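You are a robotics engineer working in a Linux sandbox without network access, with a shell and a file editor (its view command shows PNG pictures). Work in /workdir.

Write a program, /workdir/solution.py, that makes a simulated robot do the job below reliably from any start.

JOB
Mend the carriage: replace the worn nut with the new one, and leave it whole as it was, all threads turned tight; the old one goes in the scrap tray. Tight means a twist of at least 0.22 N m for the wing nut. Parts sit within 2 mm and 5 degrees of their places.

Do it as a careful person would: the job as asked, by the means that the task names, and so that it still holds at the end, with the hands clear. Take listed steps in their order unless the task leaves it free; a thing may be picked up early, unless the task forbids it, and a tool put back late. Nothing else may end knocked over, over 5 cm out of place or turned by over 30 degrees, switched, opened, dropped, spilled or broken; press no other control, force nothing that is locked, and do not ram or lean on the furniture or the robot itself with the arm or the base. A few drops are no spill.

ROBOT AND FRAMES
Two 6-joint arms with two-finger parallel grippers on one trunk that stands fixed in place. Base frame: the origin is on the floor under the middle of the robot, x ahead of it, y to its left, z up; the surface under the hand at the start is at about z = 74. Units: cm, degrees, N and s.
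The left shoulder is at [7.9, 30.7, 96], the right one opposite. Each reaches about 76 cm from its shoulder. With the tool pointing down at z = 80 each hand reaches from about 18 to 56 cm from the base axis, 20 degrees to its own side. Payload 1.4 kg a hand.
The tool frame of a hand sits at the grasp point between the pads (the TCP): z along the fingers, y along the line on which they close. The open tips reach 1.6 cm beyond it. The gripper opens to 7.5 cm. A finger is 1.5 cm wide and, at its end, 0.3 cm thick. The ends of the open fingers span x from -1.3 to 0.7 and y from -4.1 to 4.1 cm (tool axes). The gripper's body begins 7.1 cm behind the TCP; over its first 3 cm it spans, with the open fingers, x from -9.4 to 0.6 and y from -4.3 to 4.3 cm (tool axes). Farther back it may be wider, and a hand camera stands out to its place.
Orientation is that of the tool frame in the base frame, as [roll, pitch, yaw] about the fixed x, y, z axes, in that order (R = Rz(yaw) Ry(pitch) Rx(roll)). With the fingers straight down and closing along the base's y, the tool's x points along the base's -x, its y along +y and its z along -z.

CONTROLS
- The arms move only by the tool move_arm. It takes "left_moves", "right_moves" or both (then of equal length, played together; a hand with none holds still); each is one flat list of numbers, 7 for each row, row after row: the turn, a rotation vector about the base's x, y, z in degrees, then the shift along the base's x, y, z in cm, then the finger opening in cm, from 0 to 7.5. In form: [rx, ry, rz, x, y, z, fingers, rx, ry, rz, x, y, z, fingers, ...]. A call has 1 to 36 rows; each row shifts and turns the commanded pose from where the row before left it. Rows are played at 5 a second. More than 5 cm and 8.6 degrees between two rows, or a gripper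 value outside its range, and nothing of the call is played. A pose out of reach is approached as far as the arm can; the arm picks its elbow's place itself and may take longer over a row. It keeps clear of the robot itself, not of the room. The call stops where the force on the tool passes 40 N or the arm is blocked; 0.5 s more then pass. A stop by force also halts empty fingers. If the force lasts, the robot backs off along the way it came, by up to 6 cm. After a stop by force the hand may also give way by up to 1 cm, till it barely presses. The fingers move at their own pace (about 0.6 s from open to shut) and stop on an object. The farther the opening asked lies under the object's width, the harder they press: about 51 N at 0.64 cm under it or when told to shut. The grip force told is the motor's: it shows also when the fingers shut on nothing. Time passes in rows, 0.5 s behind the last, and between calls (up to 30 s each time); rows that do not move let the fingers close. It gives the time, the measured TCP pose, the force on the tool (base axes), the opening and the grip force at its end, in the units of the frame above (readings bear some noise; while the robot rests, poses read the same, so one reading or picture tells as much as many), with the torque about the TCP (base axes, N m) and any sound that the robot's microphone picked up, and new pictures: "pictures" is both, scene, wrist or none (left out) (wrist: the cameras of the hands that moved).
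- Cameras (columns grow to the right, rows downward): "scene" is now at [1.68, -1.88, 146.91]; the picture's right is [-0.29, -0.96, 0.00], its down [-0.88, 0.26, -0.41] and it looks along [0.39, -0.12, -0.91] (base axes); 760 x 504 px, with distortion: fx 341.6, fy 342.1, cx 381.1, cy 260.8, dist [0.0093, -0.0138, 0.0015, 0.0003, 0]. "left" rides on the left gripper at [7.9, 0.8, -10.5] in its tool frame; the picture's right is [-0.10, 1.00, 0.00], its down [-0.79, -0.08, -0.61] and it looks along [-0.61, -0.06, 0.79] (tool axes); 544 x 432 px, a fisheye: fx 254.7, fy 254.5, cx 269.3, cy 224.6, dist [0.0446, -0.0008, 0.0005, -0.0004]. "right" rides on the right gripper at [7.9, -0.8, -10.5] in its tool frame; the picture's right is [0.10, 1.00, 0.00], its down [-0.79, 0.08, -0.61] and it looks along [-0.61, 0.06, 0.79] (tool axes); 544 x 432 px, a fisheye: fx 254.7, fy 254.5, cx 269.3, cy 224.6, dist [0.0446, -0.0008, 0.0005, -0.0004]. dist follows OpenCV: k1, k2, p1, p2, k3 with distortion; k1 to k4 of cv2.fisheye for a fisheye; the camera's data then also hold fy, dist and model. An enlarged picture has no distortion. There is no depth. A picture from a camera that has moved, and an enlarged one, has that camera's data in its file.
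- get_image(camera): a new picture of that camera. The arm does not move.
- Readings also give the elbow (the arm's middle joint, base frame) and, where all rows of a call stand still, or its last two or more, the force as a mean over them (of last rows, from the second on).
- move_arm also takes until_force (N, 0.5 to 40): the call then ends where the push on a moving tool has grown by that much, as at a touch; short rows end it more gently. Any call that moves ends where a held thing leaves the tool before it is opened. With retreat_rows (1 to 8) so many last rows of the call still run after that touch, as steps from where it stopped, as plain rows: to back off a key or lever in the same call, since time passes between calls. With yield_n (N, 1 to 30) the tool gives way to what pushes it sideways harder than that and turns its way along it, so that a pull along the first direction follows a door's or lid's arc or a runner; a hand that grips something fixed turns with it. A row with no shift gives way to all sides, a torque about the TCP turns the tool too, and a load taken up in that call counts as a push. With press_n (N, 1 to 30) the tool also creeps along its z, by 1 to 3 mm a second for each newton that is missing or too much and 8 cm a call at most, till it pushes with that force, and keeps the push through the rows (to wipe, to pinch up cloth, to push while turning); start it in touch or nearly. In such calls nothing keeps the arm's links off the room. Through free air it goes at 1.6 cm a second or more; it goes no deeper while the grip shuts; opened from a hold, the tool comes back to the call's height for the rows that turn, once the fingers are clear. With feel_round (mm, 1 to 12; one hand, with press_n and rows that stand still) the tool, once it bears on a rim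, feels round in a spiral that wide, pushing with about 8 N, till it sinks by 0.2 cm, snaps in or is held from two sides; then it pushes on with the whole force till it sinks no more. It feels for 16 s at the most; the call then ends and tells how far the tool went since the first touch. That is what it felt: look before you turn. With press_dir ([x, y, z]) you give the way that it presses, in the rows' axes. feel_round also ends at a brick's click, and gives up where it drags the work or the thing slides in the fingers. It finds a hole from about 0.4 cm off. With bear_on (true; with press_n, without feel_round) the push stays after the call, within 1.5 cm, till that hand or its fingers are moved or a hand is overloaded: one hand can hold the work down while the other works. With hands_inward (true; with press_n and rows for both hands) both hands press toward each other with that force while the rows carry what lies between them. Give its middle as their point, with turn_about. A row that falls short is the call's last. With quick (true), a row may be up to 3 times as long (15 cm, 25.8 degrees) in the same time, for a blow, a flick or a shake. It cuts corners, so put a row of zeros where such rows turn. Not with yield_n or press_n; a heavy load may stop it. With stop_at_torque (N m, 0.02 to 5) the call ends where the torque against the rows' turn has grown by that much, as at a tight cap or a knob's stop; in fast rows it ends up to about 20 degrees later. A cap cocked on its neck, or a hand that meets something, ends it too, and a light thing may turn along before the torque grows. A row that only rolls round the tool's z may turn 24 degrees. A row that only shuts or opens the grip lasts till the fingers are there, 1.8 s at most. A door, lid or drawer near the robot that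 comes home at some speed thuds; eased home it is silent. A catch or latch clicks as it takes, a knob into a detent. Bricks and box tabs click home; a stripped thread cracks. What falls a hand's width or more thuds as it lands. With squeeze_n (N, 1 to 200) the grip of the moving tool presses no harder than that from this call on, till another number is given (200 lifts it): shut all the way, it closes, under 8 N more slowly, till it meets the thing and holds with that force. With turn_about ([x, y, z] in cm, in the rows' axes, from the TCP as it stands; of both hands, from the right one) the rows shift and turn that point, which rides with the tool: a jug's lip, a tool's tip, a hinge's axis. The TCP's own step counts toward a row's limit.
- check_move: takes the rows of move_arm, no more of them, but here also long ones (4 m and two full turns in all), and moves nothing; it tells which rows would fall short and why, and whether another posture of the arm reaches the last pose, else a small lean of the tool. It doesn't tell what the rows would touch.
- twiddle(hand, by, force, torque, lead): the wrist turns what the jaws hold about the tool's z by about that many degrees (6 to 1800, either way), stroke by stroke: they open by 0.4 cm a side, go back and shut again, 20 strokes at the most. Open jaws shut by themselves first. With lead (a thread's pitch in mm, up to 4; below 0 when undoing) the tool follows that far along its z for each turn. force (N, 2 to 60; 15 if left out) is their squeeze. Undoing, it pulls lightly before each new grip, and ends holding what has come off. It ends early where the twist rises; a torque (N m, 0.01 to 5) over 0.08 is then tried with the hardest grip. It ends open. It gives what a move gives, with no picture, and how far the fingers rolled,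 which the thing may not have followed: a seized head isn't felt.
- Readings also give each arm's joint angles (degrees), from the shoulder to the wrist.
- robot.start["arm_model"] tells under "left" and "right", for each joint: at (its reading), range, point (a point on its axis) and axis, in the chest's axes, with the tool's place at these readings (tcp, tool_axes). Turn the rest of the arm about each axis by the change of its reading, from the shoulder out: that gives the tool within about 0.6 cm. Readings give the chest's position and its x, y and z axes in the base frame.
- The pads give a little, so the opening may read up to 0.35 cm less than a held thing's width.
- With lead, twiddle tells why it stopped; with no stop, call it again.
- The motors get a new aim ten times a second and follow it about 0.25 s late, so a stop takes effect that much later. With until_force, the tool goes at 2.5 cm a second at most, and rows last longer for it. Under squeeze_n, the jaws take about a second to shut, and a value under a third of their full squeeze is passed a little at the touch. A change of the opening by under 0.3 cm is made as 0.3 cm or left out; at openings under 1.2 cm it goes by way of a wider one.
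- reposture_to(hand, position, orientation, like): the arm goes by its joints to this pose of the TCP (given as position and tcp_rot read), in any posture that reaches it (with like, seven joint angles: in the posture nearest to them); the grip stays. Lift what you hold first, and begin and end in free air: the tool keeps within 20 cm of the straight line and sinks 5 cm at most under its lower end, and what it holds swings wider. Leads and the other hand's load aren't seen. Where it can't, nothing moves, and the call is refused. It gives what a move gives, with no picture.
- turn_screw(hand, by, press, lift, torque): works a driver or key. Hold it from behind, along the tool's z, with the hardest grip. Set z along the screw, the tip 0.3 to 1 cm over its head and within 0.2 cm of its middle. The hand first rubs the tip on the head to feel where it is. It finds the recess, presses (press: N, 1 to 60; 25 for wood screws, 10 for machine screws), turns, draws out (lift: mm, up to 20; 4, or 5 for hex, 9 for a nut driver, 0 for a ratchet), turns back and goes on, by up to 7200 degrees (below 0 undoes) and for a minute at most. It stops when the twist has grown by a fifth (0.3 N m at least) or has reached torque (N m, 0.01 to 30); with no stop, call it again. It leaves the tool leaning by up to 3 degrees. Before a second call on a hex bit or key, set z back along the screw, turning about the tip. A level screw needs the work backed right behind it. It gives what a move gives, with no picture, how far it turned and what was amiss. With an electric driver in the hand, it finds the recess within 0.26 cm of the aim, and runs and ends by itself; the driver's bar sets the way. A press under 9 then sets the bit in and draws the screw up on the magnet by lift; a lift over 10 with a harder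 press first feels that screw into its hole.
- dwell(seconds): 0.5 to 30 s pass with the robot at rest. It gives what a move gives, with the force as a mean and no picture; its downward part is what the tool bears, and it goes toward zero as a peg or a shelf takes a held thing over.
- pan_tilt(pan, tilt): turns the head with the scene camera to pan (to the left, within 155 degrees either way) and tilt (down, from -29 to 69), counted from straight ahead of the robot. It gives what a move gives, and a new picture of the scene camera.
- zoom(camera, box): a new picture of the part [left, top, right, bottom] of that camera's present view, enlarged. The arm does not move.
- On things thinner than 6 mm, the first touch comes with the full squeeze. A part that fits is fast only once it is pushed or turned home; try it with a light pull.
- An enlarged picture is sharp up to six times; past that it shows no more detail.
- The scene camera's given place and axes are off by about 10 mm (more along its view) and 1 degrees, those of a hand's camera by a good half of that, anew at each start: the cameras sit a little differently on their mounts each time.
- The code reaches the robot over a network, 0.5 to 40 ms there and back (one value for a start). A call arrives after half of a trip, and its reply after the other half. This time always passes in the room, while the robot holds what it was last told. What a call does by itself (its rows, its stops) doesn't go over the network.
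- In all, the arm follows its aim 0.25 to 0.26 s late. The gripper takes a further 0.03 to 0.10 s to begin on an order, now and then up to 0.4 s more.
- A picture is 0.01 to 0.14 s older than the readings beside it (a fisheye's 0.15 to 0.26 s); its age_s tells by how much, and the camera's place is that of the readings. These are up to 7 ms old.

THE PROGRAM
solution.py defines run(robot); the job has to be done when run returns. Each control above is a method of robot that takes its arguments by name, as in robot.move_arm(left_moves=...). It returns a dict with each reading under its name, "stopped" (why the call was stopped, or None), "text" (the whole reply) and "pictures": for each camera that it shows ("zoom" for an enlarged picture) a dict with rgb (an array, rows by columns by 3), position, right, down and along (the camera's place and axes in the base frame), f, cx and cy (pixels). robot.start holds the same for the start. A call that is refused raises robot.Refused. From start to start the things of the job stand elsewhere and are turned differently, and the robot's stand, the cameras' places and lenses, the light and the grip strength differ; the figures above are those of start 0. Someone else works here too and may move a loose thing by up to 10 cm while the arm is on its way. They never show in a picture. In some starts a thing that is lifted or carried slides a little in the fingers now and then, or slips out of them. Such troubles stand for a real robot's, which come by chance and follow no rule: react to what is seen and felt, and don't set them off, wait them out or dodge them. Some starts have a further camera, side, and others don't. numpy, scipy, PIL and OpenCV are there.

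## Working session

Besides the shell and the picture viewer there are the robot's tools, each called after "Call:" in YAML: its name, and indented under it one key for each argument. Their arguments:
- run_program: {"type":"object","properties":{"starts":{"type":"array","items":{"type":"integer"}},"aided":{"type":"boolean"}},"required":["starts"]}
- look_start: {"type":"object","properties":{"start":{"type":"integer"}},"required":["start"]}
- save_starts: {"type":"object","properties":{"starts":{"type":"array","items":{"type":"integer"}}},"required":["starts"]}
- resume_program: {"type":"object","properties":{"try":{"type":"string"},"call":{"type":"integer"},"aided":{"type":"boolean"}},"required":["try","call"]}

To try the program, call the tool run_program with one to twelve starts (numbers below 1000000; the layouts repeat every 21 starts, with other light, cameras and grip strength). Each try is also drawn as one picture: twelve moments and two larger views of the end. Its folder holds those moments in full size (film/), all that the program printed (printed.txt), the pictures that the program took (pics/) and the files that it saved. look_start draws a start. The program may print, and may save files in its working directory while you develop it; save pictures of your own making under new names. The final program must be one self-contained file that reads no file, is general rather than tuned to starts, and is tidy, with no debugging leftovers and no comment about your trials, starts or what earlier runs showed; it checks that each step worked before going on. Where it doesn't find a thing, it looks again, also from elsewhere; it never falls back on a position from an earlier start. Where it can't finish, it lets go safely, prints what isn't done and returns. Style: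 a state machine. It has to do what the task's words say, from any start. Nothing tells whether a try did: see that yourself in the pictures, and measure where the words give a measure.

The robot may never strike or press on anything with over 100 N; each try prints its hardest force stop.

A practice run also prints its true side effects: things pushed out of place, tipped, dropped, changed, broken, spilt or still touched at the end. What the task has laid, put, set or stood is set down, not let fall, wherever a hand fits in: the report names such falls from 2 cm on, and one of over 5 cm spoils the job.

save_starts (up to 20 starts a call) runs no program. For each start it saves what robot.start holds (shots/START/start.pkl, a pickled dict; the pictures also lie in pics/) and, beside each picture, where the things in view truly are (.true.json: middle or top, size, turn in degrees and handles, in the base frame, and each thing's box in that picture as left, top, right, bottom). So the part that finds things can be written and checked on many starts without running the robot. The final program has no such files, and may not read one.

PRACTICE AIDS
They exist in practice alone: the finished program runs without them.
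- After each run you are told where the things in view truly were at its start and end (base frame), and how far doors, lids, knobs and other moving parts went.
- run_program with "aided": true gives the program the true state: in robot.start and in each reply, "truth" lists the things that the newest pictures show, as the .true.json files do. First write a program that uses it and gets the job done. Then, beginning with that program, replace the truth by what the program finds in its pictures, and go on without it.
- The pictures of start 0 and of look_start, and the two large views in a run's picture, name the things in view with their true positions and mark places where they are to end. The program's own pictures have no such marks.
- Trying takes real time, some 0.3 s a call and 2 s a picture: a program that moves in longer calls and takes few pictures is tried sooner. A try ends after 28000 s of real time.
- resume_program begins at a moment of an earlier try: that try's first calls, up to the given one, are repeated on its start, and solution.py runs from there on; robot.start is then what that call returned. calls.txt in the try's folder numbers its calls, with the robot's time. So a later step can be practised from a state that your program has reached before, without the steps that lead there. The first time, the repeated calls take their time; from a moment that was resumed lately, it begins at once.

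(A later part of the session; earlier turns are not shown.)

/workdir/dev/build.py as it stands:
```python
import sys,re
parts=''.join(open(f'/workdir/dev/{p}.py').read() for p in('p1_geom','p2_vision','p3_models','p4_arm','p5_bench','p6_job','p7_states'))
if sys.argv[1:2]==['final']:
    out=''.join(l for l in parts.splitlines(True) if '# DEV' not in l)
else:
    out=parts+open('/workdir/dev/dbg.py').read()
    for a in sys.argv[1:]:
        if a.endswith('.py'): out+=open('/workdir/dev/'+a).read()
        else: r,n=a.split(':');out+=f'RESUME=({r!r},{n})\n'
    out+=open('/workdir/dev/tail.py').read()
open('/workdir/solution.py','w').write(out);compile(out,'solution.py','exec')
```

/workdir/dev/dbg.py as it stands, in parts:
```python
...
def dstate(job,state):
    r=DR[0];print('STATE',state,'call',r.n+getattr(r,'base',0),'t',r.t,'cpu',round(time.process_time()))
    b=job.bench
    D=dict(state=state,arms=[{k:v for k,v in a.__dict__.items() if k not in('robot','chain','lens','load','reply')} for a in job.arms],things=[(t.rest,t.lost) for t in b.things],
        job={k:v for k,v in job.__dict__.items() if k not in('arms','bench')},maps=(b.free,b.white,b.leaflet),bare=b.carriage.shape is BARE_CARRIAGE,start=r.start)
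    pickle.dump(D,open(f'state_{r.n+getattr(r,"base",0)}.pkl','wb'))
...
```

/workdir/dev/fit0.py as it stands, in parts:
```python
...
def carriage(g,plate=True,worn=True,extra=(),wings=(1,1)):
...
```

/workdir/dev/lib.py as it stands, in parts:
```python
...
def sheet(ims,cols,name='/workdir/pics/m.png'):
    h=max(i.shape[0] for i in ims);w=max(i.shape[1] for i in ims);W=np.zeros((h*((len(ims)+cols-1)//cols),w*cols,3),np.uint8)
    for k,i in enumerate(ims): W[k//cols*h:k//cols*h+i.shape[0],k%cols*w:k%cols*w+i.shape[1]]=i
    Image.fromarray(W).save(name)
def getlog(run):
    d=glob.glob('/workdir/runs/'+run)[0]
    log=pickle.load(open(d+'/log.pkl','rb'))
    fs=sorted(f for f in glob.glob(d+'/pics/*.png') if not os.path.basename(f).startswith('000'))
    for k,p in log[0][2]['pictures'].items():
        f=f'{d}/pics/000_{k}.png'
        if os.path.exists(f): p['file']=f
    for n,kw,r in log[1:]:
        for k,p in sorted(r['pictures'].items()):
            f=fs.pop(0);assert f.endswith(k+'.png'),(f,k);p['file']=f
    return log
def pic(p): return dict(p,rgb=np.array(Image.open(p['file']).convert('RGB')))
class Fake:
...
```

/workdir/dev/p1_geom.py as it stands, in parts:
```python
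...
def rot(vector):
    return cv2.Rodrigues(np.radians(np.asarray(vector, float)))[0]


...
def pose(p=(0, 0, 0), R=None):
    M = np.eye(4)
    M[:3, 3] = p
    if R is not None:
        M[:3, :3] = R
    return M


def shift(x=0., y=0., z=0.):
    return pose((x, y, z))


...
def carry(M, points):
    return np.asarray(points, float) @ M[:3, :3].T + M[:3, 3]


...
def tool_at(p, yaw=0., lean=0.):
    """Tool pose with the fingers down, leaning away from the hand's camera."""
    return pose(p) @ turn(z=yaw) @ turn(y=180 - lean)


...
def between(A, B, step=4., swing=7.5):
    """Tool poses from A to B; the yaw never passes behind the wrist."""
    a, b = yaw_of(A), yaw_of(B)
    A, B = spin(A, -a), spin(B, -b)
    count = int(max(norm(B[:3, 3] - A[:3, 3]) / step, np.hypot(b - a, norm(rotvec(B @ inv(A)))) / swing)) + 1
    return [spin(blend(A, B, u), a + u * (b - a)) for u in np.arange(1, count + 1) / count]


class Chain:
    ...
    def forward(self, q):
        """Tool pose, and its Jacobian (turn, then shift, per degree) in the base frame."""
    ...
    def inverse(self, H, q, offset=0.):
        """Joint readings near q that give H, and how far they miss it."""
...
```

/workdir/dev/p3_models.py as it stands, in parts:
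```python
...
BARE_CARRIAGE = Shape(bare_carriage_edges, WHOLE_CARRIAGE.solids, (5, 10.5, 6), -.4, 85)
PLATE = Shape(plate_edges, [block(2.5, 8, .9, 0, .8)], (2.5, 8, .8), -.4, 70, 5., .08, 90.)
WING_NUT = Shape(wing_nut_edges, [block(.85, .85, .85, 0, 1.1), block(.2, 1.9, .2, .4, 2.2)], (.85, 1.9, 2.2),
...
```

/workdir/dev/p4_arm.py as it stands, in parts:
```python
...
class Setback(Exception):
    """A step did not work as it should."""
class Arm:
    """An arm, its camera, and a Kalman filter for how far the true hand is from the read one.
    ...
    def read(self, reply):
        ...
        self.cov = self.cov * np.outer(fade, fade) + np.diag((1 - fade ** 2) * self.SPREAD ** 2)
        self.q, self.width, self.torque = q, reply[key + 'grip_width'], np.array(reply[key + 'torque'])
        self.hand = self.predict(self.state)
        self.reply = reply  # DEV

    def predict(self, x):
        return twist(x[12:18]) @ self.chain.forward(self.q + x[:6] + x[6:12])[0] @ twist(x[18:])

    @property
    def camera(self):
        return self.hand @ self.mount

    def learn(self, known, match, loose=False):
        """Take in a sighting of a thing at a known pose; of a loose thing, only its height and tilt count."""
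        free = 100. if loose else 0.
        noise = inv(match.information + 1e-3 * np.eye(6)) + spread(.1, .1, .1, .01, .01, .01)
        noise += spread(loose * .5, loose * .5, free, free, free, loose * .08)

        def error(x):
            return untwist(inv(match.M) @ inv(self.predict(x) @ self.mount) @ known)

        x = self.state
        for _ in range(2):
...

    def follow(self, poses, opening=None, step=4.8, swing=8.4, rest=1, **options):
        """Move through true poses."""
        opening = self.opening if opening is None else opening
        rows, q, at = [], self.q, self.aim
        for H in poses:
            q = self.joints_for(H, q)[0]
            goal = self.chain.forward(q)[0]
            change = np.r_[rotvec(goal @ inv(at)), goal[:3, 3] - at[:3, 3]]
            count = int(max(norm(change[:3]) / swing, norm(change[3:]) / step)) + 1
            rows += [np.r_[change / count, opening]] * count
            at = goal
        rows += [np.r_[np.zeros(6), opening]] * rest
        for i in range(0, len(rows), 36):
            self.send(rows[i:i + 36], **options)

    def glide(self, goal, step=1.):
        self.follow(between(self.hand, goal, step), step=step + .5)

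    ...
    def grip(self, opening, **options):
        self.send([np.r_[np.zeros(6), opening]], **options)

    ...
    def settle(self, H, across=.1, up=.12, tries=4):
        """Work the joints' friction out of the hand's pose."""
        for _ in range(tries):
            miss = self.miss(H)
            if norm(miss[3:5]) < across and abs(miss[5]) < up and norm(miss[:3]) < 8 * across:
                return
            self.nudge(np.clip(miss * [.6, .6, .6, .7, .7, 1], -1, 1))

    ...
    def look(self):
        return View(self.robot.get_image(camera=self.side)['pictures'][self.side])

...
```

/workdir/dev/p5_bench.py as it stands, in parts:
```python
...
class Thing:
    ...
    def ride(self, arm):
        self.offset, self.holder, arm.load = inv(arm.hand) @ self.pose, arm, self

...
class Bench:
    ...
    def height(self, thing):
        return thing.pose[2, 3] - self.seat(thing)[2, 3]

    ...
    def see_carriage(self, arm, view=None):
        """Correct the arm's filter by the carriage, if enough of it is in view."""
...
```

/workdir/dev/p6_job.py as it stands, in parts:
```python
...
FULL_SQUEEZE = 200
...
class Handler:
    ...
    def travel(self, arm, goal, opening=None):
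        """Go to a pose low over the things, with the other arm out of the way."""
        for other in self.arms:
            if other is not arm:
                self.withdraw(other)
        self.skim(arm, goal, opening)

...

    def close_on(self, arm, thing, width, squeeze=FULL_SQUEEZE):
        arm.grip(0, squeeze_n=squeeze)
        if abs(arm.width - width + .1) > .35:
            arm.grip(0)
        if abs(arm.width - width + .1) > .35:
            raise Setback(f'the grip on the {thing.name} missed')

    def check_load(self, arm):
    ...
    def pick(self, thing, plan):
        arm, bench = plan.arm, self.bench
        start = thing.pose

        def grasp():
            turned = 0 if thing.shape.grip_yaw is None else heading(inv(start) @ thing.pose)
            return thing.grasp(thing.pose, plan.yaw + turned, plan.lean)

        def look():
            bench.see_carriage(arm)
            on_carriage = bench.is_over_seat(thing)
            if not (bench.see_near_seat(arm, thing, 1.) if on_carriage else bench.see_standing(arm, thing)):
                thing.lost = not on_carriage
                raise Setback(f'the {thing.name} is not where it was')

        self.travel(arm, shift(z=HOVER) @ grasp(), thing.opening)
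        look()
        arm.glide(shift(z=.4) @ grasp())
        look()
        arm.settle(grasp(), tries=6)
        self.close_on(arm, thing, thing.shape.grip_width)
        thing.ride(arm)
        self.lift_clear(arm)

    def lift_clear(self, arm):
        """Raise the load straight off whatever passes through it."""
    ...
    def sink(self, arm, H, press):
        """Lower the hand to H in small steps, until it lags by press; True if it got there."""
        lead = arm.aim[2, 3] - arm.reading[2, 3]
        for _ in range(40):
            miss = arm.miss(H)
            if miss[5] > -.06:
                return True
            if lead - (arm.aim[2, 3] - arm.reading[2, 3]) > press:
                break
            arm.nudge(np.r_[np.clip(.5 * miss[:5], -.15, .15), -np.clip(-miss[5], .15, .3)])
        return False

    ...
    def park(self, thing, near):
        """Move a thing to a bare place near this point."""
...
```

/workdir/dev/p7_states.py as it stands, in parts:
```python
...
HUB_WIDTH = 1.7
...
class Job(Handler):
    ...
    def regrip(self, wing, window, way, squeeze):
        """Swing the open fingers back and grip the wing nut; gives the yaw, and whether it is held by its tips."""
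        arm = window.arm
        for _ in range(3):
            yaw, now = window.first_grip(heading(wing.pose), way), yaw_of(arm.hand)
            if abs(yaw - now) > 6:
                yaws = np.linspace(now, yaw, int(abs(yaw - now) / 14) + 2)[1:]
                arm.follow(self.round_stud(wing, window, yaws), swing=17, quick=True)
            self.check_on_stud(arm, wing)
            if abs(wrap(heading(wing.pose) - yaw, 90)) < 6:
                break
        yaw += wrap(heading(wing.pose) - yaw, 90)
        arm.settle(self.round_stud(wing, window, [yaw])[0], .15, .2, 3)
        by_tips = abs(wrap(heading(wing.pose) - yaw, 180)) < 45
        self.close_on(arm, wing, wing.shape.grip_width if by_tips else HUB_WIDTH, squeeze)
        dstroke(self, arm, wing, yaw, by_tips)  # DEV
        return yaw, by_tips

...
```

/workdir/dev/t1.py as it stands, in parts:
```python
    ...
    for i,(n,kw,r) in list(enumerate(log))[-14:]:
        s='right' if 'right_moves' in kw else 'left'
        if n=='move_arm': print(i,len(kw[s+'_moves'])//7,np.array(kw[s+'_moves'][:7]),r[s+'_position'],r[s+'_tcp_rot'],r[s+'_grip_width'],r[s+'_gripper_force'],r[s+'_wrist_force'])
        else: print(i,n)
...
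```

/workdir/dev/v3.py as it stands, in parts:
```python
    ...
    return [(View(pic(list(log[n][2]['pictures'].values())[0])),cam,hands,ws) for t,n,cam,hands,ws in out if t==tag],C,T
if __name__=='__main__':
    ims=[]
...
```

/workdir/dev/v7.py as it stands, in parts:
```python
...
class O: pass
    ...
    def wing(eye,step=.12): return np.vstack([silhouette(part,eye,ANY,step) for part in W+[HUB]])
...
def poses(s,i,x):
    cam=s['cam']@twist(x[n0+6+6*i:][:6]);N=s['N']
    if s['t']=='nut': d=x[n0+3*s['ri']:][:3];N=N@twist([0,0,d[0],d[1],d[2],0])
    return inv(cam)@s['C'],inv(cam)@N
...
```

```bash
cd /workdir/dev && cat > t2.py <<'E'
exec(open('lib.py').read())
import sys
def replay(run):
    log=getlog(run);F=Fake(log);arms={s:Arm(F,s) for s in('left','right')}
    for i,(n,kw,r) in enumerate(log):
        if n!='move_arm': continue
        s='right' if 'right_moves' in kw else 'left';a=arms[s];q0=a.q.copy()
        a.read(r);prev=a.aim
        for row in np.reshape(kw[s+'_moves'],(-1,7)):
            a.aim=pose(a.aim[:3,3]+row[3:6],rot(row[:3])@a.aim[:3,:3])
        if r['stopped']: a.aim=a.reading
        qa=a.chain.inverse(a.aim,a.q)[0]
        yield i,s,a,kw,r,qa,q0
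if __name__=='__main__':
  for run in sys.argv[1:]:
    print(run)
    for i,s,a,kw,r,qa,q0 in replay(run):
        if i<62 or i>205: print(i,s[0],len(kw[s+'_moves'])//7,'w%.1f'%a.width,'lag',a.reading[:3,3]-a.aim[:3,3],'q',a.q-qa,'dq',(a.q-q0).round(1),'F',np.array(r[s+'_wrist_force']).round(0))
E
python3 t2.py 017_start0 017_start4
```

```text
017_start0
1 r 12 w7.5 lag [0.18 0.14 0.12] q [ 0.54  0.34 -0.62  0.38  0.35  0.64] dq [-43.7   1.4   7.7  -8.9   0.6 -43.8] F [-0.  1. -0.]
2 l 14 w7.5 lag [0.1  0.17 0.03] q [-0.5   0.16 -0.28  0.27 -0.5  -0.37] dq [ 51.9   6.7   1.3 -24.4   5.2  40.8] F [-1.  1.  0.]
8 l 10 w2.5 lag [-0.03  0.03  0.21] q [ 0.13  0.01 -0.49  0.63  0.34  0.03] dq [-22.4 -11.7  14.   -3.1  -4.7 -21.4] F [1. 0. 0.]
12 l 9 w5.0 lag [-0.13  0.02  0.14] q [ 0.04 -0.43  0.19  0.13 -0.06 -0.22] dq [  9.9  12.  -10.9  21.1   0.8  -0.4] F [-1.  1. -1.]
19 l 10 w5.0 lag [ 0.12 -0.02 -0.04] q [ 0.09  0.11 -0.09 -0.18  0.02  0.18] dq [-31.4  -1.9   0.3   1.4   0.1 -11.1] F [-0. -0.  0.]
20 r 14 w7.5 lag [-0.04 -0.06  0.21] q [-0.18 -0.26 -0.15  0.29 -0.34 -0.19] dq [ 49.3   5.2  -6.8 -15.5   5.6  38.3] F [-1. -1.  0.]
24 r 10 w2.5 lag [-0.01 -0.09  0.15] q [ 0.04 -0.07 -0.28  0.33  0.4   0.13] dq [-30.4 -17.   18.9  -8.7  -7.6 -26.1] F [ 1. -1.  0.]
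28 r 9 w5.0 lag [0.04 0.1  0.06] q [-0.09 -0.23  0.05 -0.19 -0.44  0.13] dq [10.7 11.9 -9.8 19.6  3.   0.2] F [-0. -1. -1.]
32 r 12 w5.4 lag [0.04 0.04 0.19] q [ 0.03 -0.2  -0.08  0.09  0.01  0.12] dq [ 10.1  28.9 -15.7 -30.8  -0.3   7.3] F [ 0. -0. -0.]
35 r 5 w5.4 lag [0.1  0.   0.23] q [ 0.01 -0.24 -0.1   0.08  0.14  0.04] dq [ 0.2  2.7  3.8 -7.  -0.   0.1] F [ 0. -1.  0.]
36 r 3 w5.4 lag [-0.   -0.03  0.03] q [-0.04 -0.12  0.15 -0.14 -0.08 -0.19] dq [ 0.7  0.6 -0.6  1.4  7.1 22.7] F [-4. -3.  2.]
38 r 1 w3.7 lag [ 0.03 -0.01  0.05] q [-0.08 -0.03 -0.06  0.03 -0.22 -0.23] dq [-0.   0.1 -0.2  0.2 -0.1 -0. ] F [-0. -0.  0.]
39 r 15 w3.7 lag [-0.15  0.01  0.02] q [ 0.18 -0.3   0.5  -0.26  0.29  0.43] dq [  -2.2    7.2  -13.5   24.6  -24.  -114.3] F [-6. -1.  0.]
40 r 1 w5.4 lag [-0.04 -0.    0.06] q [ 0.04 -0.35  0.5  -0.39  0.08  0.07] dq [-0.1 -0.  -0.  -0.1 -0.2 -0.4] F [-2.  0.  1.]
41 r 14 w5.4 lag [ 0.01 -0.06  0.21] q [-0.15 -0.17 -0.23  0.4  -0.2  -0.16] dq [  3.3  -0.3   0.4  -1.3  35.8 183.5] F [-1. -1.  1.]
43 r 1 w3.7 lag [ 0.   -0.07  0.19] q [-0.16 -0.18 -0.16  0.35 -0.2  -0.17] dq [-0.  -0.   0.1 -0.1  0.  -0. ] F [-1. -1.  1.]
44 r 24 w3.7 lag [-0.02 -0.03  0.13] q [ 0.07 -0.42  0.44 -0.35  0.26  0.4 ] dq [  -3.2    0.3   -0.9    1.9  -35.2 -183. ] F [2. 1. 1.]
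45 r 1 w5.4 lag [-0.01 -0.04  0.12] q [ 0.02 -0.08 -0.15  0.31  0.16 -0.05] dq [-0.1  0.3 -0.6  0.7 -0.1 -0.5] F [-2. -0. -0.]
46 r 14 w5.4 lag [-0.03 -0.05  0.17] q [-0.11 -0.36  0.23 -0.06 -0.15 -0.34] dq [  3.4  -1.2   2.3  -3.3  35.6 183.4] F [-2. -1. -1.]
48 r 1 w3.7 lag [ 0.03 -0.03  0.14] q [-0.03 -0.24  0.09 -0.04  0.06 -0.09] dq [ 0.1  0.1 -0.1  0.   0.2  0.2] F [-1. -0. -1.]
49 r 24 w3.7 lag [-0.09  0.    0.07] q [ 0.03 -0.25  0.29 -0.05 -0.03  0.05] dq [  -3.4    0.9   -1.7    3.   -36.1 -183.5] F [-4. -2.  0.]
50 r 1 w5.4 lag [-0.06 -0.02  0.09] q [-0.01 -0.31  0.36 -0.18 -0.03  0.15] dq [-0.  -0.1  0.1 -0.1 -0.   0.1] F [-2.  0. -1.]
51 r 14 w5.4 lag [-0.02 -0.06  0.24] q [-0.16 -0.35  0.03  0.21 -0.27 -0.26] dq [  3.3  -1.1   1.7  -2.6  35.8 183.3] F [-1. -1.  1.]
53 r 1 w5.4 lag [-0.04 -0.04  0.24] q [-0.13 -0.26 -0.13  0.39 -0.27 -0.31] dq [ 0.2  0.5 -0.6  0.5  0.2  1.2] F [-2. -1. -1.]
54 r 1 w3.7 lag [-0.03 -0.07  0.24] q [-0.09 -0.19 -0.24  0.57 -0.06  0.05] dq [ 0.   0.1 -0.1  0.2  0.2  0.4] F [-0. -1.  0.]
55 r 24 w3.7 lag [-0.06 -0.11  0.05] q [ 0.02 -0.2   0.24  0.07  0.35 -0.24] dq [  -3.5    0.6   -1.3    2.3  -35.8 -185.1] F [-5. -1. -1.]
56 r 1 w5.4 lag [ 0.04 -0.08  0.01] q [ 0.01 -0.2   0.34 -0.28  0.34 -0.38] dq [-0.  -0.   0.1 -0.4 -0.  -0.1] F [ 0.  0. -0.]
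57 r 14 w5.4 lag [-0.02 -0.12  0.26] q [-0.12 -0.64  0.54 -0.24  0.03 -0.25] dq [  3.3  -1.6   2.3  -3.   35.7 183.7] F [-2. -0. -0.]
59 r 1 w3.7 lag [ 0.04 -0.07  0.17] q [-0.02 -0.28  0.11 -0.02  0.23 -0.12] dq [ 0.1  0.4 -0.4  0.2  0.2  0.1] F [ 1.  0. -0.]
60 r 24 w3.7 lag [-0.05 -0.06  0.09] q [ 0.07 -0.21  0.16  0.07  0.33  0.04] dq [  -3.3    1.1   -2.1    3.3  -35.9 -183.5] F [-5. -2.  0.]
61 r 1 w5.4 lag [ 0.01 -0.02  0.12] q [ 0.1  -0.26  0.18 -0.09  0.33  0.01] dq [ 0.  -0.1  0.  -0.2 -0.  -0. ] F [-0.  0.  0.]
206 r 1 w5.4 lag [0.03 0.09 0.72] q [ 0.1   0.49 -2.6   2.45  0.1   0.25] dq [-0.   0.1  1.6 -1.4 -0.3  0.1] F [ 1. -0.  1.]
207 r 1 w3.7 lag [0.02 0.09 0.51] q [ 0.1   0.67 -2.48  2.22  0.09  0.19] dq [ 0.   0.2  0.1 -0.2 -0.  -0.1] F [ 2.  1. -0.]
208 r 24 w3.7 lag [ 0.11 -0.23 -0.27] q [-0.03  0.15  0.3  -0.35  0.74  0.15] dq [  -3.2    1.6   -3.3    4.   -35.3 -183.4] F [ 5.  2. -2.]
209 r 1 w5.4 lag [ 0.01 -0.02  0.  ] q [ 0.09 -0.11  0.21 -0.19  0.34  0.23] dq [ 0.1 -0.3 -0.1  0.1 -0.4  0.1] F [ 1.  1. -0.]
210 r 14 w5.4 lag [-0.07  0.02  0.83] q [ 0.1  -0.93 -0.08  0.73  0.1  -0.  ] dq [  3.1  -2.9   3.9  -3.9  35.9 183.1] F [-1. -1.  0.]
212 r 1 w5.4 lag [-0.03  0.08  0.82] q [ 0.17 -0.06 -1.76  1.91  0.22  0.02] dq [ 0.   1.5 -1.3  0.4 -0.   0. ] F [-2. -2.  0.]
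213 r 1 w3.7 lag [-0.05 -0.01  0.8 ] q [ 0.17 -0.06 -1.69  2.07  0.43  0.36] dq [ 0.  -0.   0.1  0.2  0.2  0.3] F [-1. -1.  1.]
214 r 24 w3.7 lag [-0.04  0.2   0.73] q [ 0.21 -0.39 -0.89  0.91 -0.01  0.3 ] dq [  -3.     1.1   -3.8    4.5  -36.4 -183.4] F [-6. -3. -1.]
215 r 5 w3.7 lag [-0.18  0.28  0.55] q [ 0.37 -0.23 -0.79  0.84 -0.01  0.31] dq [ 0.2  0.  -2.3  2.5  0.   0. ] F [-8. -5. -1.]
218 r 1 w3.7 lag [-0.15  0.13  0.42] q [ 0.21 -0.32 -0.32  0.54 -0.    0.32] dq [-0.2 -0.1  0.5 -0.3  0.   0. ] F [-2.  0. -1.]
219 r 2 w3.7 lag [-0.02  0.18  0.75] q [ 0.17 -0.39 -0.94  0.86 -0.02  0.3 ] dq [-0.  -0.1 -1.5  1.2 -0.  -0. ] F [-2. -1. -1.]
221 r 17 w3.7 lag [-0.02  0.01  0.3 ] q [ 0.15 -0.1  -0.75  1.31  0.23 -0.28] dq [ 10.1 -25.8  63.6 -55.8  18.1  92.3] F [ 2.  0. -0.]
224 r 4 w3.7 lag [0.09 0.21 0.89] q [ 0.21 -1.1  -0.48  1.15  0.17 -0.21] dq [ 0.2  0.1  1.4 -2.7  0.7  1.2] F [1. 0. 0.]
225 r 1 w3.7 lag [0.1  0.09 0.74] q [ 0.07 -1.01 -0.22  0.86  0.19 -0.02] dq [-0.2  0.4  0.5 -0.7 -0.   0.3] F [1. 1. 0.]
226 r 1 w3.7 lag [-0.04  0.12  0.79] q [ 0.23 -1.29  0.16  0.66  0.26  0.25] dq [ 0.2  0.2  0.4 -0.6 -0.   0.2] F [-0. -1.  1.]
227 r 1 w3.7 lag [-0.16  0.06  0.72] q [ 0.32 -1.1  -0.07  1.2   0.38  0.33] dq [ 0.   0.7 -0.4  0.2  0.1 -0.1] F [-1.  0. -0.]
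228 r 1 w3.7 lag [-0.05  0.11  0.82] q [ 0.21 -1.22 -0.11  1.13  0.18  0.16] dq [-0.2  0.3  0.  -0.7 -0.3 -0.3] F [ 0. -0. -1.]
229 r 1 w3.7 lag [-0.04  0.13  0.95] q [ 0.2  -1.43 -0.08  1.19  0.13  0.13] dq [ 0.  -0.   0.1 -0.2  0.   0. ] F [-1. -0.  2.]
230 r 1 w3.7 lag [-0.03  0.16  1.08] q [ 0.21 -1.62 -0.09  1.33  0.09  0.12] dq [ 0.  0.  0. -0.  0.  0.] F [-1. -1.  4.]
231 r 1 w5.4 lag [0.02 0.13 1.03] q [ 0.29 -1.45 -0.27  1.45  0.48  0.11] dq [ 0.1  0.2 -0.2  0.1  0.4 -0. ] F [-1. -1.  1.]
232 r 5 w5.4 lag [-0.06  0.01  0.29] q [ 0.2  -0.15 -0.61  1.18  0.36  0.12] dq [-0.1 -3.4 -1.9  5.9 -0.1  0. ] F [ 1.  1. -1.]
235 r 12 w6.6 lag [-0.04  0.22  0.95] q [ 0.26 -0.83 -0.67  1.02  0.04  0.25] dq [-14.3  12.3 -36.1  34.1 -11.4 -58.7] F [-0.  0.  0.]
238 r 6 w6.6 lag [-0.    0.15  0.92] q [ 0.14 -1.28  0.21  0.36 -0.04  0.03] dq [-0.2  1.7  4.3 -6.2 -0.  -0.1] F [-4. -2.  1.]
241 r 1 w6.6 lag [-0.05  0.19  0.81] q [ 0.22 -1.   -0.05  0.63 -0.02  0.01] dq [-0.   1.5 -0.1 -0.7  0.  -0.1] F [-0. -1.  0.]
242 r 1 w6.6 lag [-0.01  0.22  0.98] q [ 0.24 -1.27  0.04  0.58 -0.01  0.  ] dq [-0.1 -0.   0.3 -0.5  0.  -0. ] F [4. 3. 1.]
243 r 1 w6.6 lag [-0.04  0.2   0.76] q [ 0.23 -0.72 -0.48  1.   -0.01 -0.05] dq [-0.   0.8 -0.5  0.3 -0.  -0. ] F [-6. -1.  1.]
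244 r 1 w6.6 lag [-0.07  0.17  0.59] q [ 0.22 -0.46 -0.54  1.    0.01  0.08] dq [-0.  -0.1  0.1 -0.   0.   0.2] F [ 2.  1. -0.]
245 r 1 w6.6 lag [-0.17  0.1   0.44] q [ 0.2  -0.77  0.39  0.23  0.    0.1 ] dq [-0.  -0.6  1.  -0.8 -0.  -0. ] F [ 4.  3. -1.]
246 r 1 w6.6 lag [-0.27  0.07  0.32] q [ 0.23 -0.78  0.69  0.06  0.04  0.16] dq [ 0.   0.1 -0.3  0.3  0.   0. ] F [-0.  0. -0.]
247 r 1 w5.8 lag [-0.14  0.1   0.47] q [ 0.21 -0.67  0.13  0.44  0.08  0.05] dq [-0.   0.1 -0.6  0.4  0.  -0.1] F [-0. -0. -0.]
248 r 1 w5.8 lag [-0.14  0.1   0.47] q [ 0.21 -0.67  0.13  0.44  0.08  0.05] dq [0. 0. 0. 0. 0. 0.] F [ 1.  0. -0.]
017_start4
1 r 16 w7.5 lag [-0.16 -0.07  0.01] q [-0.02 -0.1   0.15  0.14  0.38 -0.02] dq [-64.8 -13.2  20.8  -7.4   0.5 -64.7] F [-0. -0.  0.]
2 l 9 w7.5 lag [-0.03  0.01  0.15] q [-0.18 -0.12 -0.19  0.28 -0.37  0.11] dq [  7.6   9.9   1.6 -28.6   6.2  -3. ] F [-0.  0.  1.]
8 l 10 w2.5 lag [ 0.09  0.06 -0.05] q [-0.02  0.36 -0.26  0.08  0.24  0.15] dq [-25.8 -13.2  15.9  -5.7  -7.4 -24.4] F [ 0. -1. -0.]
12 l 9 w5.0 lag [ 0.    0.04 -0.05] q [-0.1   0.02  0.1  -0.09 -0.02  0.05] dq [10.3 10.1 -8.6 20.1  1.1  0.1] F [ 0.  0. -0.]
16 l 10 w5.0 lag [ 0.01 -0.02  0.04] q [ 0.22 -0.05 -0.03  0.02  0.31  0.23] dq [-33.3  -2.3   0.    2.2   0.2 -13.5] F [-0. -0. -1.]
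17 r 14 w7.5 lag [-0.07 -0.04  0.07] q [-0.04 -0.02 -0.16  0.34 -0.14 -0.21] dq [ 50.1   5.9  -7.6 -15.2   5.7  39. ] F [-2. -1. -0.]
21 r 10 w2.5 lag [ 0.19  0.02 -0.02] q [ 0.04  0.47 -0.43  0.02  0.04  0.11] dq [-29.7 -13.6  16.9  -9.4 -11.6 -30.2] F [1. 0. 0.]
25 r 9 w5.0 lag [-0.03 -0.07 -0.05] q [-0.24 -0.04  0.17 -0.09 -0.17 -0.02] dq [10.5  9.  -7.  19.3  2.9 -0.3] F [-1.  0.  1.]
32 r 10 w5.0 lag [-0.07  0.03 -0.04] q [ 0.07 -0.37  0.49 -0.35  0.11 -0.02] dq [-32.5   1.5  -4.    2.4   0.3 -12.7] F [-1. -0. -1.]
33 l 17 w5.4 lag [0.18 0.09 0.35] q [-0.15 -0.26 -0.32  0.26  0.19  0.24] dq [ 47.9  40.  -32.3 -26.1   0.5  18.2] F [1. 0. 0.]
36 l 5 w5.4 lag [0.14 0.02 0.37] q [ 0.01 -0.32 -0.27  0.3   0.33  0.07] dq [-0.1  2.3  3.3 -6.  -0.1 -0.4] F [-1.  0.  0.]
37 l 3 w5.4 lag [0.13 0.08 0.23] q [-0.18 -0.23 -0.1   0.07 -0.1  -0.27] dq [ 0.6  1.2 -2.1  3.3  8.  27.2] F [-5.  3. -0.]
39 l 1 w5.4 lag [0.06 0.03 0.29] q [-0.07 -0.46  0.2  -0.07 -0.03 -0.12] dq [ 0.3  0.1  0.2 -0.2  0.1  0.2] F [-5.  4.  1.]
40 l 1 w3.7 lag [0.07 0.07 0.22] q [-0.13 -0.35  0.15 -0.05 -0.09 -0.17] dq [-0.1  0.1 -0.1  0.  -0.1 -0.1] F [1. 0. 2.]
41 l 9 w3.7 lag [-0.06  0.06  0.02] q [-0.13 -0.29  0.5  -0.33 -0.31 -0.58] dq [  0.6   9.6 -18.8  26.1   8.5  63.8] F [-1.  1. -1.]
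42 l 1 w5.4 lag [0.03 0.03 0.11] q [-0.16  0.31 -0.85  0.68 -0.33 -0.34] dq [-0.   0.6 -1.4  1.  -0.   0.2] F [-1.  1. -1.]
43 l 14 w5.4 lag [-0.01 -0.04  0.22] q [ 0.15 -0.57  0.55 -0.38  0.3   0.25] dq [  -2.9   -2.3    4.4   -4.1  -35.3 -182.8] F [-2. -0.  1.]
45 l 1 w3.7 lag [ 0.03 -0.04  0.19] q [ 0.03 -0.13 -0.19  0.19  0.    0.05] dq [-0.1  0.4 -0.7  0.6 -0.3 -0.2] F [ 1. -1.  1.]
46 l 24 w3.7 lag [-0.02  0.11  0.12] q [-0.15  0.09 -0.43  0.55 -0.13 -0.31] dq [  3.1   1.9  -3.9   4.   36.  183.1] F [-7.  3. -1.]
47 l 1 w5.4 lag [0.11 0.05 0.19] q [-0.16  0.28 -0.98  0.72 -0.13 -0.28] dq [-0.   0.2 -0.5  0.2  0.   0. ] F [-1.  1.  0.]
48 l 14 w5.4 lag [-0.05 -0.05  0.26] q [ 0.04 -0.36  0.09  0.18 -0.1  -0.17] dq [  -3.2   -1.9    3.7   -3.3  -36.3 -183.5] F [ 2. -0.  0.]
50 l 1 w3.7 lag [ 0.   -0.04  0.23] q [ 0.   -0.49  0.4  -0.2  -0.1  -0.14] dq [-0.  -0.1  0.3 -0.4 -0.   0. ] F [ 1. -0.  1.]
51 l 24 w3.7 lag [-0.05  0.12  0.09] q [-0.22 -0.39  0.55 -0.22 -0.35 -0.44] dq [  3.2   1.3  -2.7   2.9  36.1 183.2] F [-4.  3. -0.]
52 l 1 w5.4 lag [0.06 0.04 0.16] q [-0.14  0.06 -0.48  0.38 -0.15 -0.34] dq [ 0.1  0.5 -1.   0.6  0.2  0.1] F [ 0.  0. -0.]
53 l 14 w5.4 lag [-0.06  0.    0.22] q [ 0.05 -0.7   0.82 -0.43  0.05  0.11] dq [  -3.3   -2.     4.    -3.5  -36.2 -183.1] F [-1.  1.  0.]
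55 l 1 w3.7 lag [-0.01 -0.02  0.23] q [ 0.04 -0.53  0.46 -0.24  0.05  0.1 ] dq [-0.   0.2 -0.4  0.2  0.  -0. ] F [ 2. -0.  1.]
56 l 24 w3.7 lag [-0.01  0.12  0.12] q [-0.17 -0.01 -0.24  0.36 -0.18 -0.47] dq [  3.2   1.7  -3.5   3.5  36.2 183. ] F [-5.  3. -1.]
57 l 1 w5.4 lag [0.02 0.14 0.15] q [-0.24 -0.13 -0.09  0.2  -0.27 -0.58] dq [-0.1 -0.1  0.2 -0.2 -0.1 -0.1] F [ 0. -0. -0.]
58 l 14 w5.4 lag [ 0.03 -0.14  0.24] q [ 0.09 -0.18 -0.21  0.15 -0.12 -0.06] dq [  -3.1   -1.3    2.6   -2.8  -36.3 -183.1] F [ 5. -3.  0.]
60 l 1 w3.7 lag [ 0.02 -0.01  0.15] q [-0.04 -0.25  0.12 -0.03 -0.12 -0.02] dq [-0.1 -0.1  0.3 -0.2  0.   0. ] F [0. 0. 1.]
61 l 24 w3.7 lag [-0.04  0.12  0.13] q [-0.08 -0.62  0.89 -0.5   0.04 -0.43] dq [  3.5   0.8  -2.    2.3  36.6 183.2] F [ 4. -1. -0.]
206 l 1 w3.7 lag [-0.02 -0.05  0.22] q [ 0.1  -0.14 -0.27  0.45  0.09  0.06] dq [-0.   0.   0.3 -0.2  0.  -0. ] F [-1.  0.  1.]
207 l 24 w3.7 lag [-0.06 -0.03  0.28] q [ 0.02 -0.16 -0.38  0.75 -0.11  0.19] dq [  3.6   0.3  -1.6   2.7  36.  184.8] F [-2.  1.  0.]
208 l 5 w3.7 lag [-0.1  -0.02 -0.24] q [ 0.02  0.62 -0.51  0.56 -0.12  0.14] dq [-0.  -0.1 -1.4  2.  -0.  -0.1] F [ 3. -1. -1.]
211 l 1 w3.7 lag [-0.09  0.03 -0.26] q [-0.05  0.62 -0.46  0.49 -0.11  0.07] dq [-0.1 -0.   0.1 -0.1  0.  -0.1] F [ 2.  0. -0.]
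212 l 3 w3.7 lag [-0.14  0.03 -0.33] q [-0.03  0.65 -0.34  0.45 -0.12  0.12] dq [ 0.  -0.5 -0.8  1.4 -0.   0. ] F [-0. -1. -1.]
214 l 17 w3.7 lag [-0.04 -0.05  0.27] q [ 0.13 -0.27 -0.23  0.64  0.23  0.24] dq [-15.9  -1.4  15.9 -28.1 -19.7 -90.6] F [-1.  0. -0.]
217 l 4 w3.7 lag [-0.15  0.   -0.17] q [ 0.02  0.42 -0.37  0.6   0.08  0.09] dq [  0.8  -1.5   8.5 -12.1   3.2   2.7] F [ 1. -0.  0.]
218 l 1 w3.7 lag [-0.03  0.12  0.09] q [-0.14  0.09 -0.47  0.78  0.07  0.06] dq [-0.2  0.  -0.  -0.4 -0.1 -0.1] F [-0.  1.  0.]
219 l 1 w3.7 lag [0.06 0.06 0.25] q [-0.05 -0.1  -0.57  0.89  0.13  0.13] dq [ 0.2  0.1  0.2 -0.6  0.   0.1] F [-1. -0.  1.]
220 l 1 w3.7 lag [0.1  0.04 0.36] q [-0.02 -0.26 -0.57  0.92  0.12  0.01] dq [ 0.  -0.   0.2 -0.3 -0.  -0.2] F [-0. -0.  2.]
221 l 1 w3.7 lag [0.15 0.02 0.51] q [ 0.07 -0.42 -0.68  1.12  0.25  0.03] dq [ 0.1  0.  -0.   0.   0.1  0.1] F [-1. -0.  3.]
222 l 1 w3.7 lag [0.21 0.05 0.66] q [ 0.05 -0.65 -0.67  1.15  0.33  0.06] dq [-0.1 -0.1  0.1 -0.2  0.   0. ] F [0. 1. 3.]
223 l 1 w5.4 lag [ 0.29 -0.1   0.63] q [-0.08 -0.84 -0.14  0.24 -0.51  0.11] dq [-0.1 -0.2  0.5 -0.9 -0.8  0.1] F [-1. -1.  2.]
224 l 5 w5.4 lag [-0.12 -0.07 -0.19] q [ 0.05  0.31 -0.09  0.18 -0.09  0.17] dq [ 0.1 -3.4 -1.5  6.   0.4  0.1] F [ 0.  1. -1.]
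227 l 18 w6.6 lag [0.12 0.05 0.34] q [-0.12 -0.36 -0.14  0.07  0.03  0.34] dq [ 21.3   9.3 -29.8  32.1 -12.  -72.2] F [ 0. -0.  0.]
230 l 5 w6.6 lag [0.2  0.09 0.43] q [-0.15 -0.38 -0.33  0.33  0.13  0.06] dq [ 0.1  2.   3.3 -5.2 -0.  -0.2] F [-0.  0.  0.]
233 l 1 w6.6 lag [0.16 0.02 0.41] q [-0.06 -0.55  0.03 -0.02  0.14  0.13] dq [ 0.3  0.6  1.1 -1.5 -0.   0. ] F [1. 0. 1.]
234 l 1 w5.8 lag [0.15 0.05 0.4 ] q [-0.14 -0.53  0.02  0.03  0.01  0.14] dq [-0.1  0.  -0.   0.  -0.1  0. ] F [-2.  2. -0.]
235 l 1 w5.8 lag [0.15 0.05 0.4 ] q [-0.14 -0.53  0.02  0.03  0.01  0.14] dq [0. 0. 0. 0. 0. 0.] F [-3.  2. -2.]
```

```bash
cd /workdir/dev && python3 - <<'E'
s=open('p4_arm.py').read()
s=s.replace('''    def follow(self, poses, opening=None, step=4.8, swing=8.4, rest=1, **options):
        """Move through true poses."""''','''    @property
    def lag(self):
        """How far the hand rests over its commanded height."""
        return self.reading[2, 3] - self.aim[2, 3]

    def follow(self, poses, opening=None, step=4.8, swing=8.4, rest=1, lag=0., **options):
        """Move through true poses, aiming lower by the expected lag."""''')
s=s.replace("goal = self.chain.forward(q)[0]\n","goal = shift(z=-lag) @ self.chain.forward(q)[0]\n")
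s=s.replace("self.follow(between(self.hand, goal, step), step=step + .5)","self.follow(between(self.hand, goal, step), step=step + .5, lag=self.lag)")
open('p4_arm.py','w').write(s)
s=open('p3_models.py').read()
s=s.replace("-.4, 70, 5., .08, 90.)","-.4, 70, 5., .2, 90.)")
open('p3_models.py','w').write(s)
s=open('p6_job.py').read()
s=s.replace('''    def close_on(self, arm, thing, width, squeeze=FULL_SQUEEZE):
        arm.grip(0, squeeze_n=squeeze)
        if abs(arm.width - width + .1) > .35:
            arm.grip(0)
        if abs(arm.width - width + .1) > .35:
            raise Setback(f'the grip on the {thing.name} missed')
''','''    def close_on(self, arm, width, squeeze=FULL_SQUEEZE):
        """Shut the fingers; True if they stop on something this wide."""
        arm.grip(0, squeeze_n=squeeze)
        if arm.width > width + .25:
            arm.grip(0)
        return abs(arm.width - width + .1) < .35
''')
s=s.replace('''        arm.settle(grasp(), tries=6)
        self.close_on(arm, thing, thing.shape.grip_width)
        thing.ride(arm)
        self.lift_clear(arm)
''','''        for higher in (0, .15, .3):
            arm.settle(shift(z=higher) @ grasp(), tries=6)
            if self.close_on(arm, thing.shape.grip_width):
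                thing.ride(arm)
                return self.lift_clear(arm)
            arm.grip(thing.opening)
            look()
        raise Setback(f'the grip on the {thing.name} missed')
''')
s=s.replace("lead = arm.aim[2, 3] - arm.reading[2, 3]","lag = arm.lag").replace("if lead - (arm.aim[2, 3] - arm.reading[2, 3]) > press:","if arm.lag - lag > press:")
open('p6_job.py','w').write(s)
s=open('p7_states.py').read()
s=s.replace("        self.close_on(arm, wing, wing.shape.grip_width if by_tips else HUB_WIDTH, squeeze)\n","        if not self.close_on(arm, wing.shape.grip_width if by_tips else HUB_WIDTH, squeeze):\n            raise Setback('the grip on a wing nut missed')\n")
open('p7_states.py','w').write(s)
E
cat > x1.py <<'E'
def dextra(job):
    b=job.bench;a=job.arms[int(b.carriage.pose[1,3]<0)];C=b.carriage.pose;out=[]
    dstate(job,'done')
    job.park(b.worn,C[:3,3])
    for p,yaw,lean in(((3,0,14),0,10),((0,0,10),0,25),((0,5,9),-50*a.sign,20),((0,-5,9),40*a.sign,20),((0,0,11),-80*a.sign,20),((0,6.4,7),0,20)):
        job.travel(a,tool_at(carry(C,p),yaw,lean),7.5);b.see_carriage(a);out.append((DR[0].n,a.camera))
    pickle.dump((out,C),open('out.pkl','wb'))
E
python3 build.py x1.py 017_start0:234; ls ../runs/017_start0 ../runs/017_start4; sed -n 228,240p ../runs/017_start0/calls.txt | cut -c1-200
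```

```text
../runs/017_start0:
calls.txt
film
film.png
log.pkl
pics
printed.txt
sights.pkl
solution.py
state_0.pkl
state_234.pkl
state_31.pkl

../runs/017_start4:
calls.txt
film
film.png
log.pkl
pics
printed.txt
sights.pkl
solution.py
state_0.pkl
state_226.pkl
state_31.pkl
228 372.5 s move_arm
229 373.3 s move_arm
230 374.0 s move_arm
231 374.9 s move_arm
232 376.5 s move_arm
233 376.5 s zoom
234 376.6 s zoom
235 380.0 s move_arm
236 380.1 s zoom
237 380.1 s zoom
238 382.0 s move_arm
239 382.0 s zoom
240 382.1 s zoom
```

Call:
resume_program:
  try: "017_start0"
  call: 234
  aided: true

```text
start 0: the program ran to its end; ended at 409 s after 29 calls; force stops 0; side effects: none; picture: runs/018_start0/film.png
truly, at the start (base frame, cm): new nut middle [62.6, -0.2, 76.0], turned -75.0 degrees; keeper plate middle [48.5, -8.0, 78.4], turned -90.0 degrees; wing nut middle [48.5, -1.6, 79.9], turned -90.0 degrees; wing nut middle [48.5, -14.4, 79.9], turned -90.0 degrees; worn nut middle [48.5, -8.0, 79.2], turned -90.0 degrees; scrap tray top [51.0, -44.0, 74.4], turned -93.0 degrees; scrap tray middle [51.0, -44.0, 75.4], turned -93.0 degrees
truly, at the end (base frame, cm): new nut middle [62.6, -0.2, 76.0], turned -75.0 degrees; keeper plate middle [37.6, -14.0, 74.4], turned -90.0 degrees; wing nut middle [37.4, -1.9, 75.1], turned -45.0 degrees; wing nut middle [48.2, -24.2, 75.1], turned -75.0 degrees; worn nut middle [48.5, -8.0, 79.2], turned -90.0 degrees; scrap tray top [51.0, -44.0, 74.4], turned -93.0 degrees; scrap tray middle [51.0, -44.0, 75.4], turned -93.0 degrees; leaflet middle [85.5, -20.9, 87.3], turned -106.0 degrees
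STATE take_off_plate call 234 t 376.6 cpu 1
  [3] r keeper plate 131 0.98 [-0.02  0.05  3.95] h0.0 t0.4  [([48.5, -8.0, 78.4], -90.0, 0)]
  [6] r keeper plate 119 0.96 [-0.04  0.05  3.96] h0.1 t0.4  [([48.5, -8.0, 78.4], -90.0, 0)]
  [11] r keeper plate 85 0.99 [-0.25 -0.04  7.17] h0.1 t1.0 held, slid [-0.32  0.17  0.   -0.1   0.05 -0.02] [([48.3, -8.1, 81.6], -90.0, 1)]
  [13] r carriage 37 1.00 off [ 0.08  0.66  0.23 -0.11 -0.08 -0.04]
  [14] r keeper plate 84 0.98 [-11.06  -6.01   2.14] h0.1 t0.0 held, slid [-0.    0.14 -0.    0.   -0.    0.  ] [([37.4, -14.0, 76.5], -90.0, 0)]
  [24] r carriage 38 1.00 off [ 0.07  0.27  0.01  0.01 -0.04  0.  ]
  [25] r keeper plate 135 0.99 [-10.91  -5.93   0.03] h-0.0 t0.3  [([37.6, -14.0, 74.4], -90.0, 0)]
STATE done call 259 t 400.1 cpu 2
  [28] l carriage 12 0.13 off [-0.1   0.12 -0.59  0.17 -0.64 -0.06]
  [29] l worn nut 2 0.03 [-0.35  0.04  3.3 ] h-0.0 t0.0  [([48.5, -8.0, 79.2], -90.0, 0)]
Traceback (most recent call last):
  File "solution.py", line 1376, in run
    try: _run(r)
         ~~~~^^^
  File "solution.py", line 1303, in run
    dextra(job)  # DEV
    ~~~~~~^^^^^
  File "solution.py", line 1364, in dextra
    job.park(b.worn,C[:3,3])
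    ~~~~~~~~^^^^^^^^^^^^^^^^
  File "solution.py", line 1143, in park
    self.pick(thing, plan)
    ~~~~~~~~~^^^^^^^^^^^^^
  File "solution.py", line 1063, in pick
    look()
    ~~~~^^
  File "solution.py", line 1060, in look
    raise Setback(f'the {thing.name} is not where it was')
<run_path>.Setback: the worn nut is not where it was
```

```bash
cd /workdir/dev && cat > t1.py <<'E'
exec(open('lib.py').read())
import sys
log=getlog(sys.argv[1]);ns=[int(a) for a in sys.argv[2:]]
ims=[]
for n in ns:
    p=list(log[n][2]['pictures'].values())[0];im=pic(p)['rgb'].copy();cv2.putText(im,str(n),(5,20),0,.7,(255,255,0),2);ims.append(im)
sheet(ims,3)
E
python3 t1.py 018_start0 11 13 14 25 28 29
```

```text
(no output)
```

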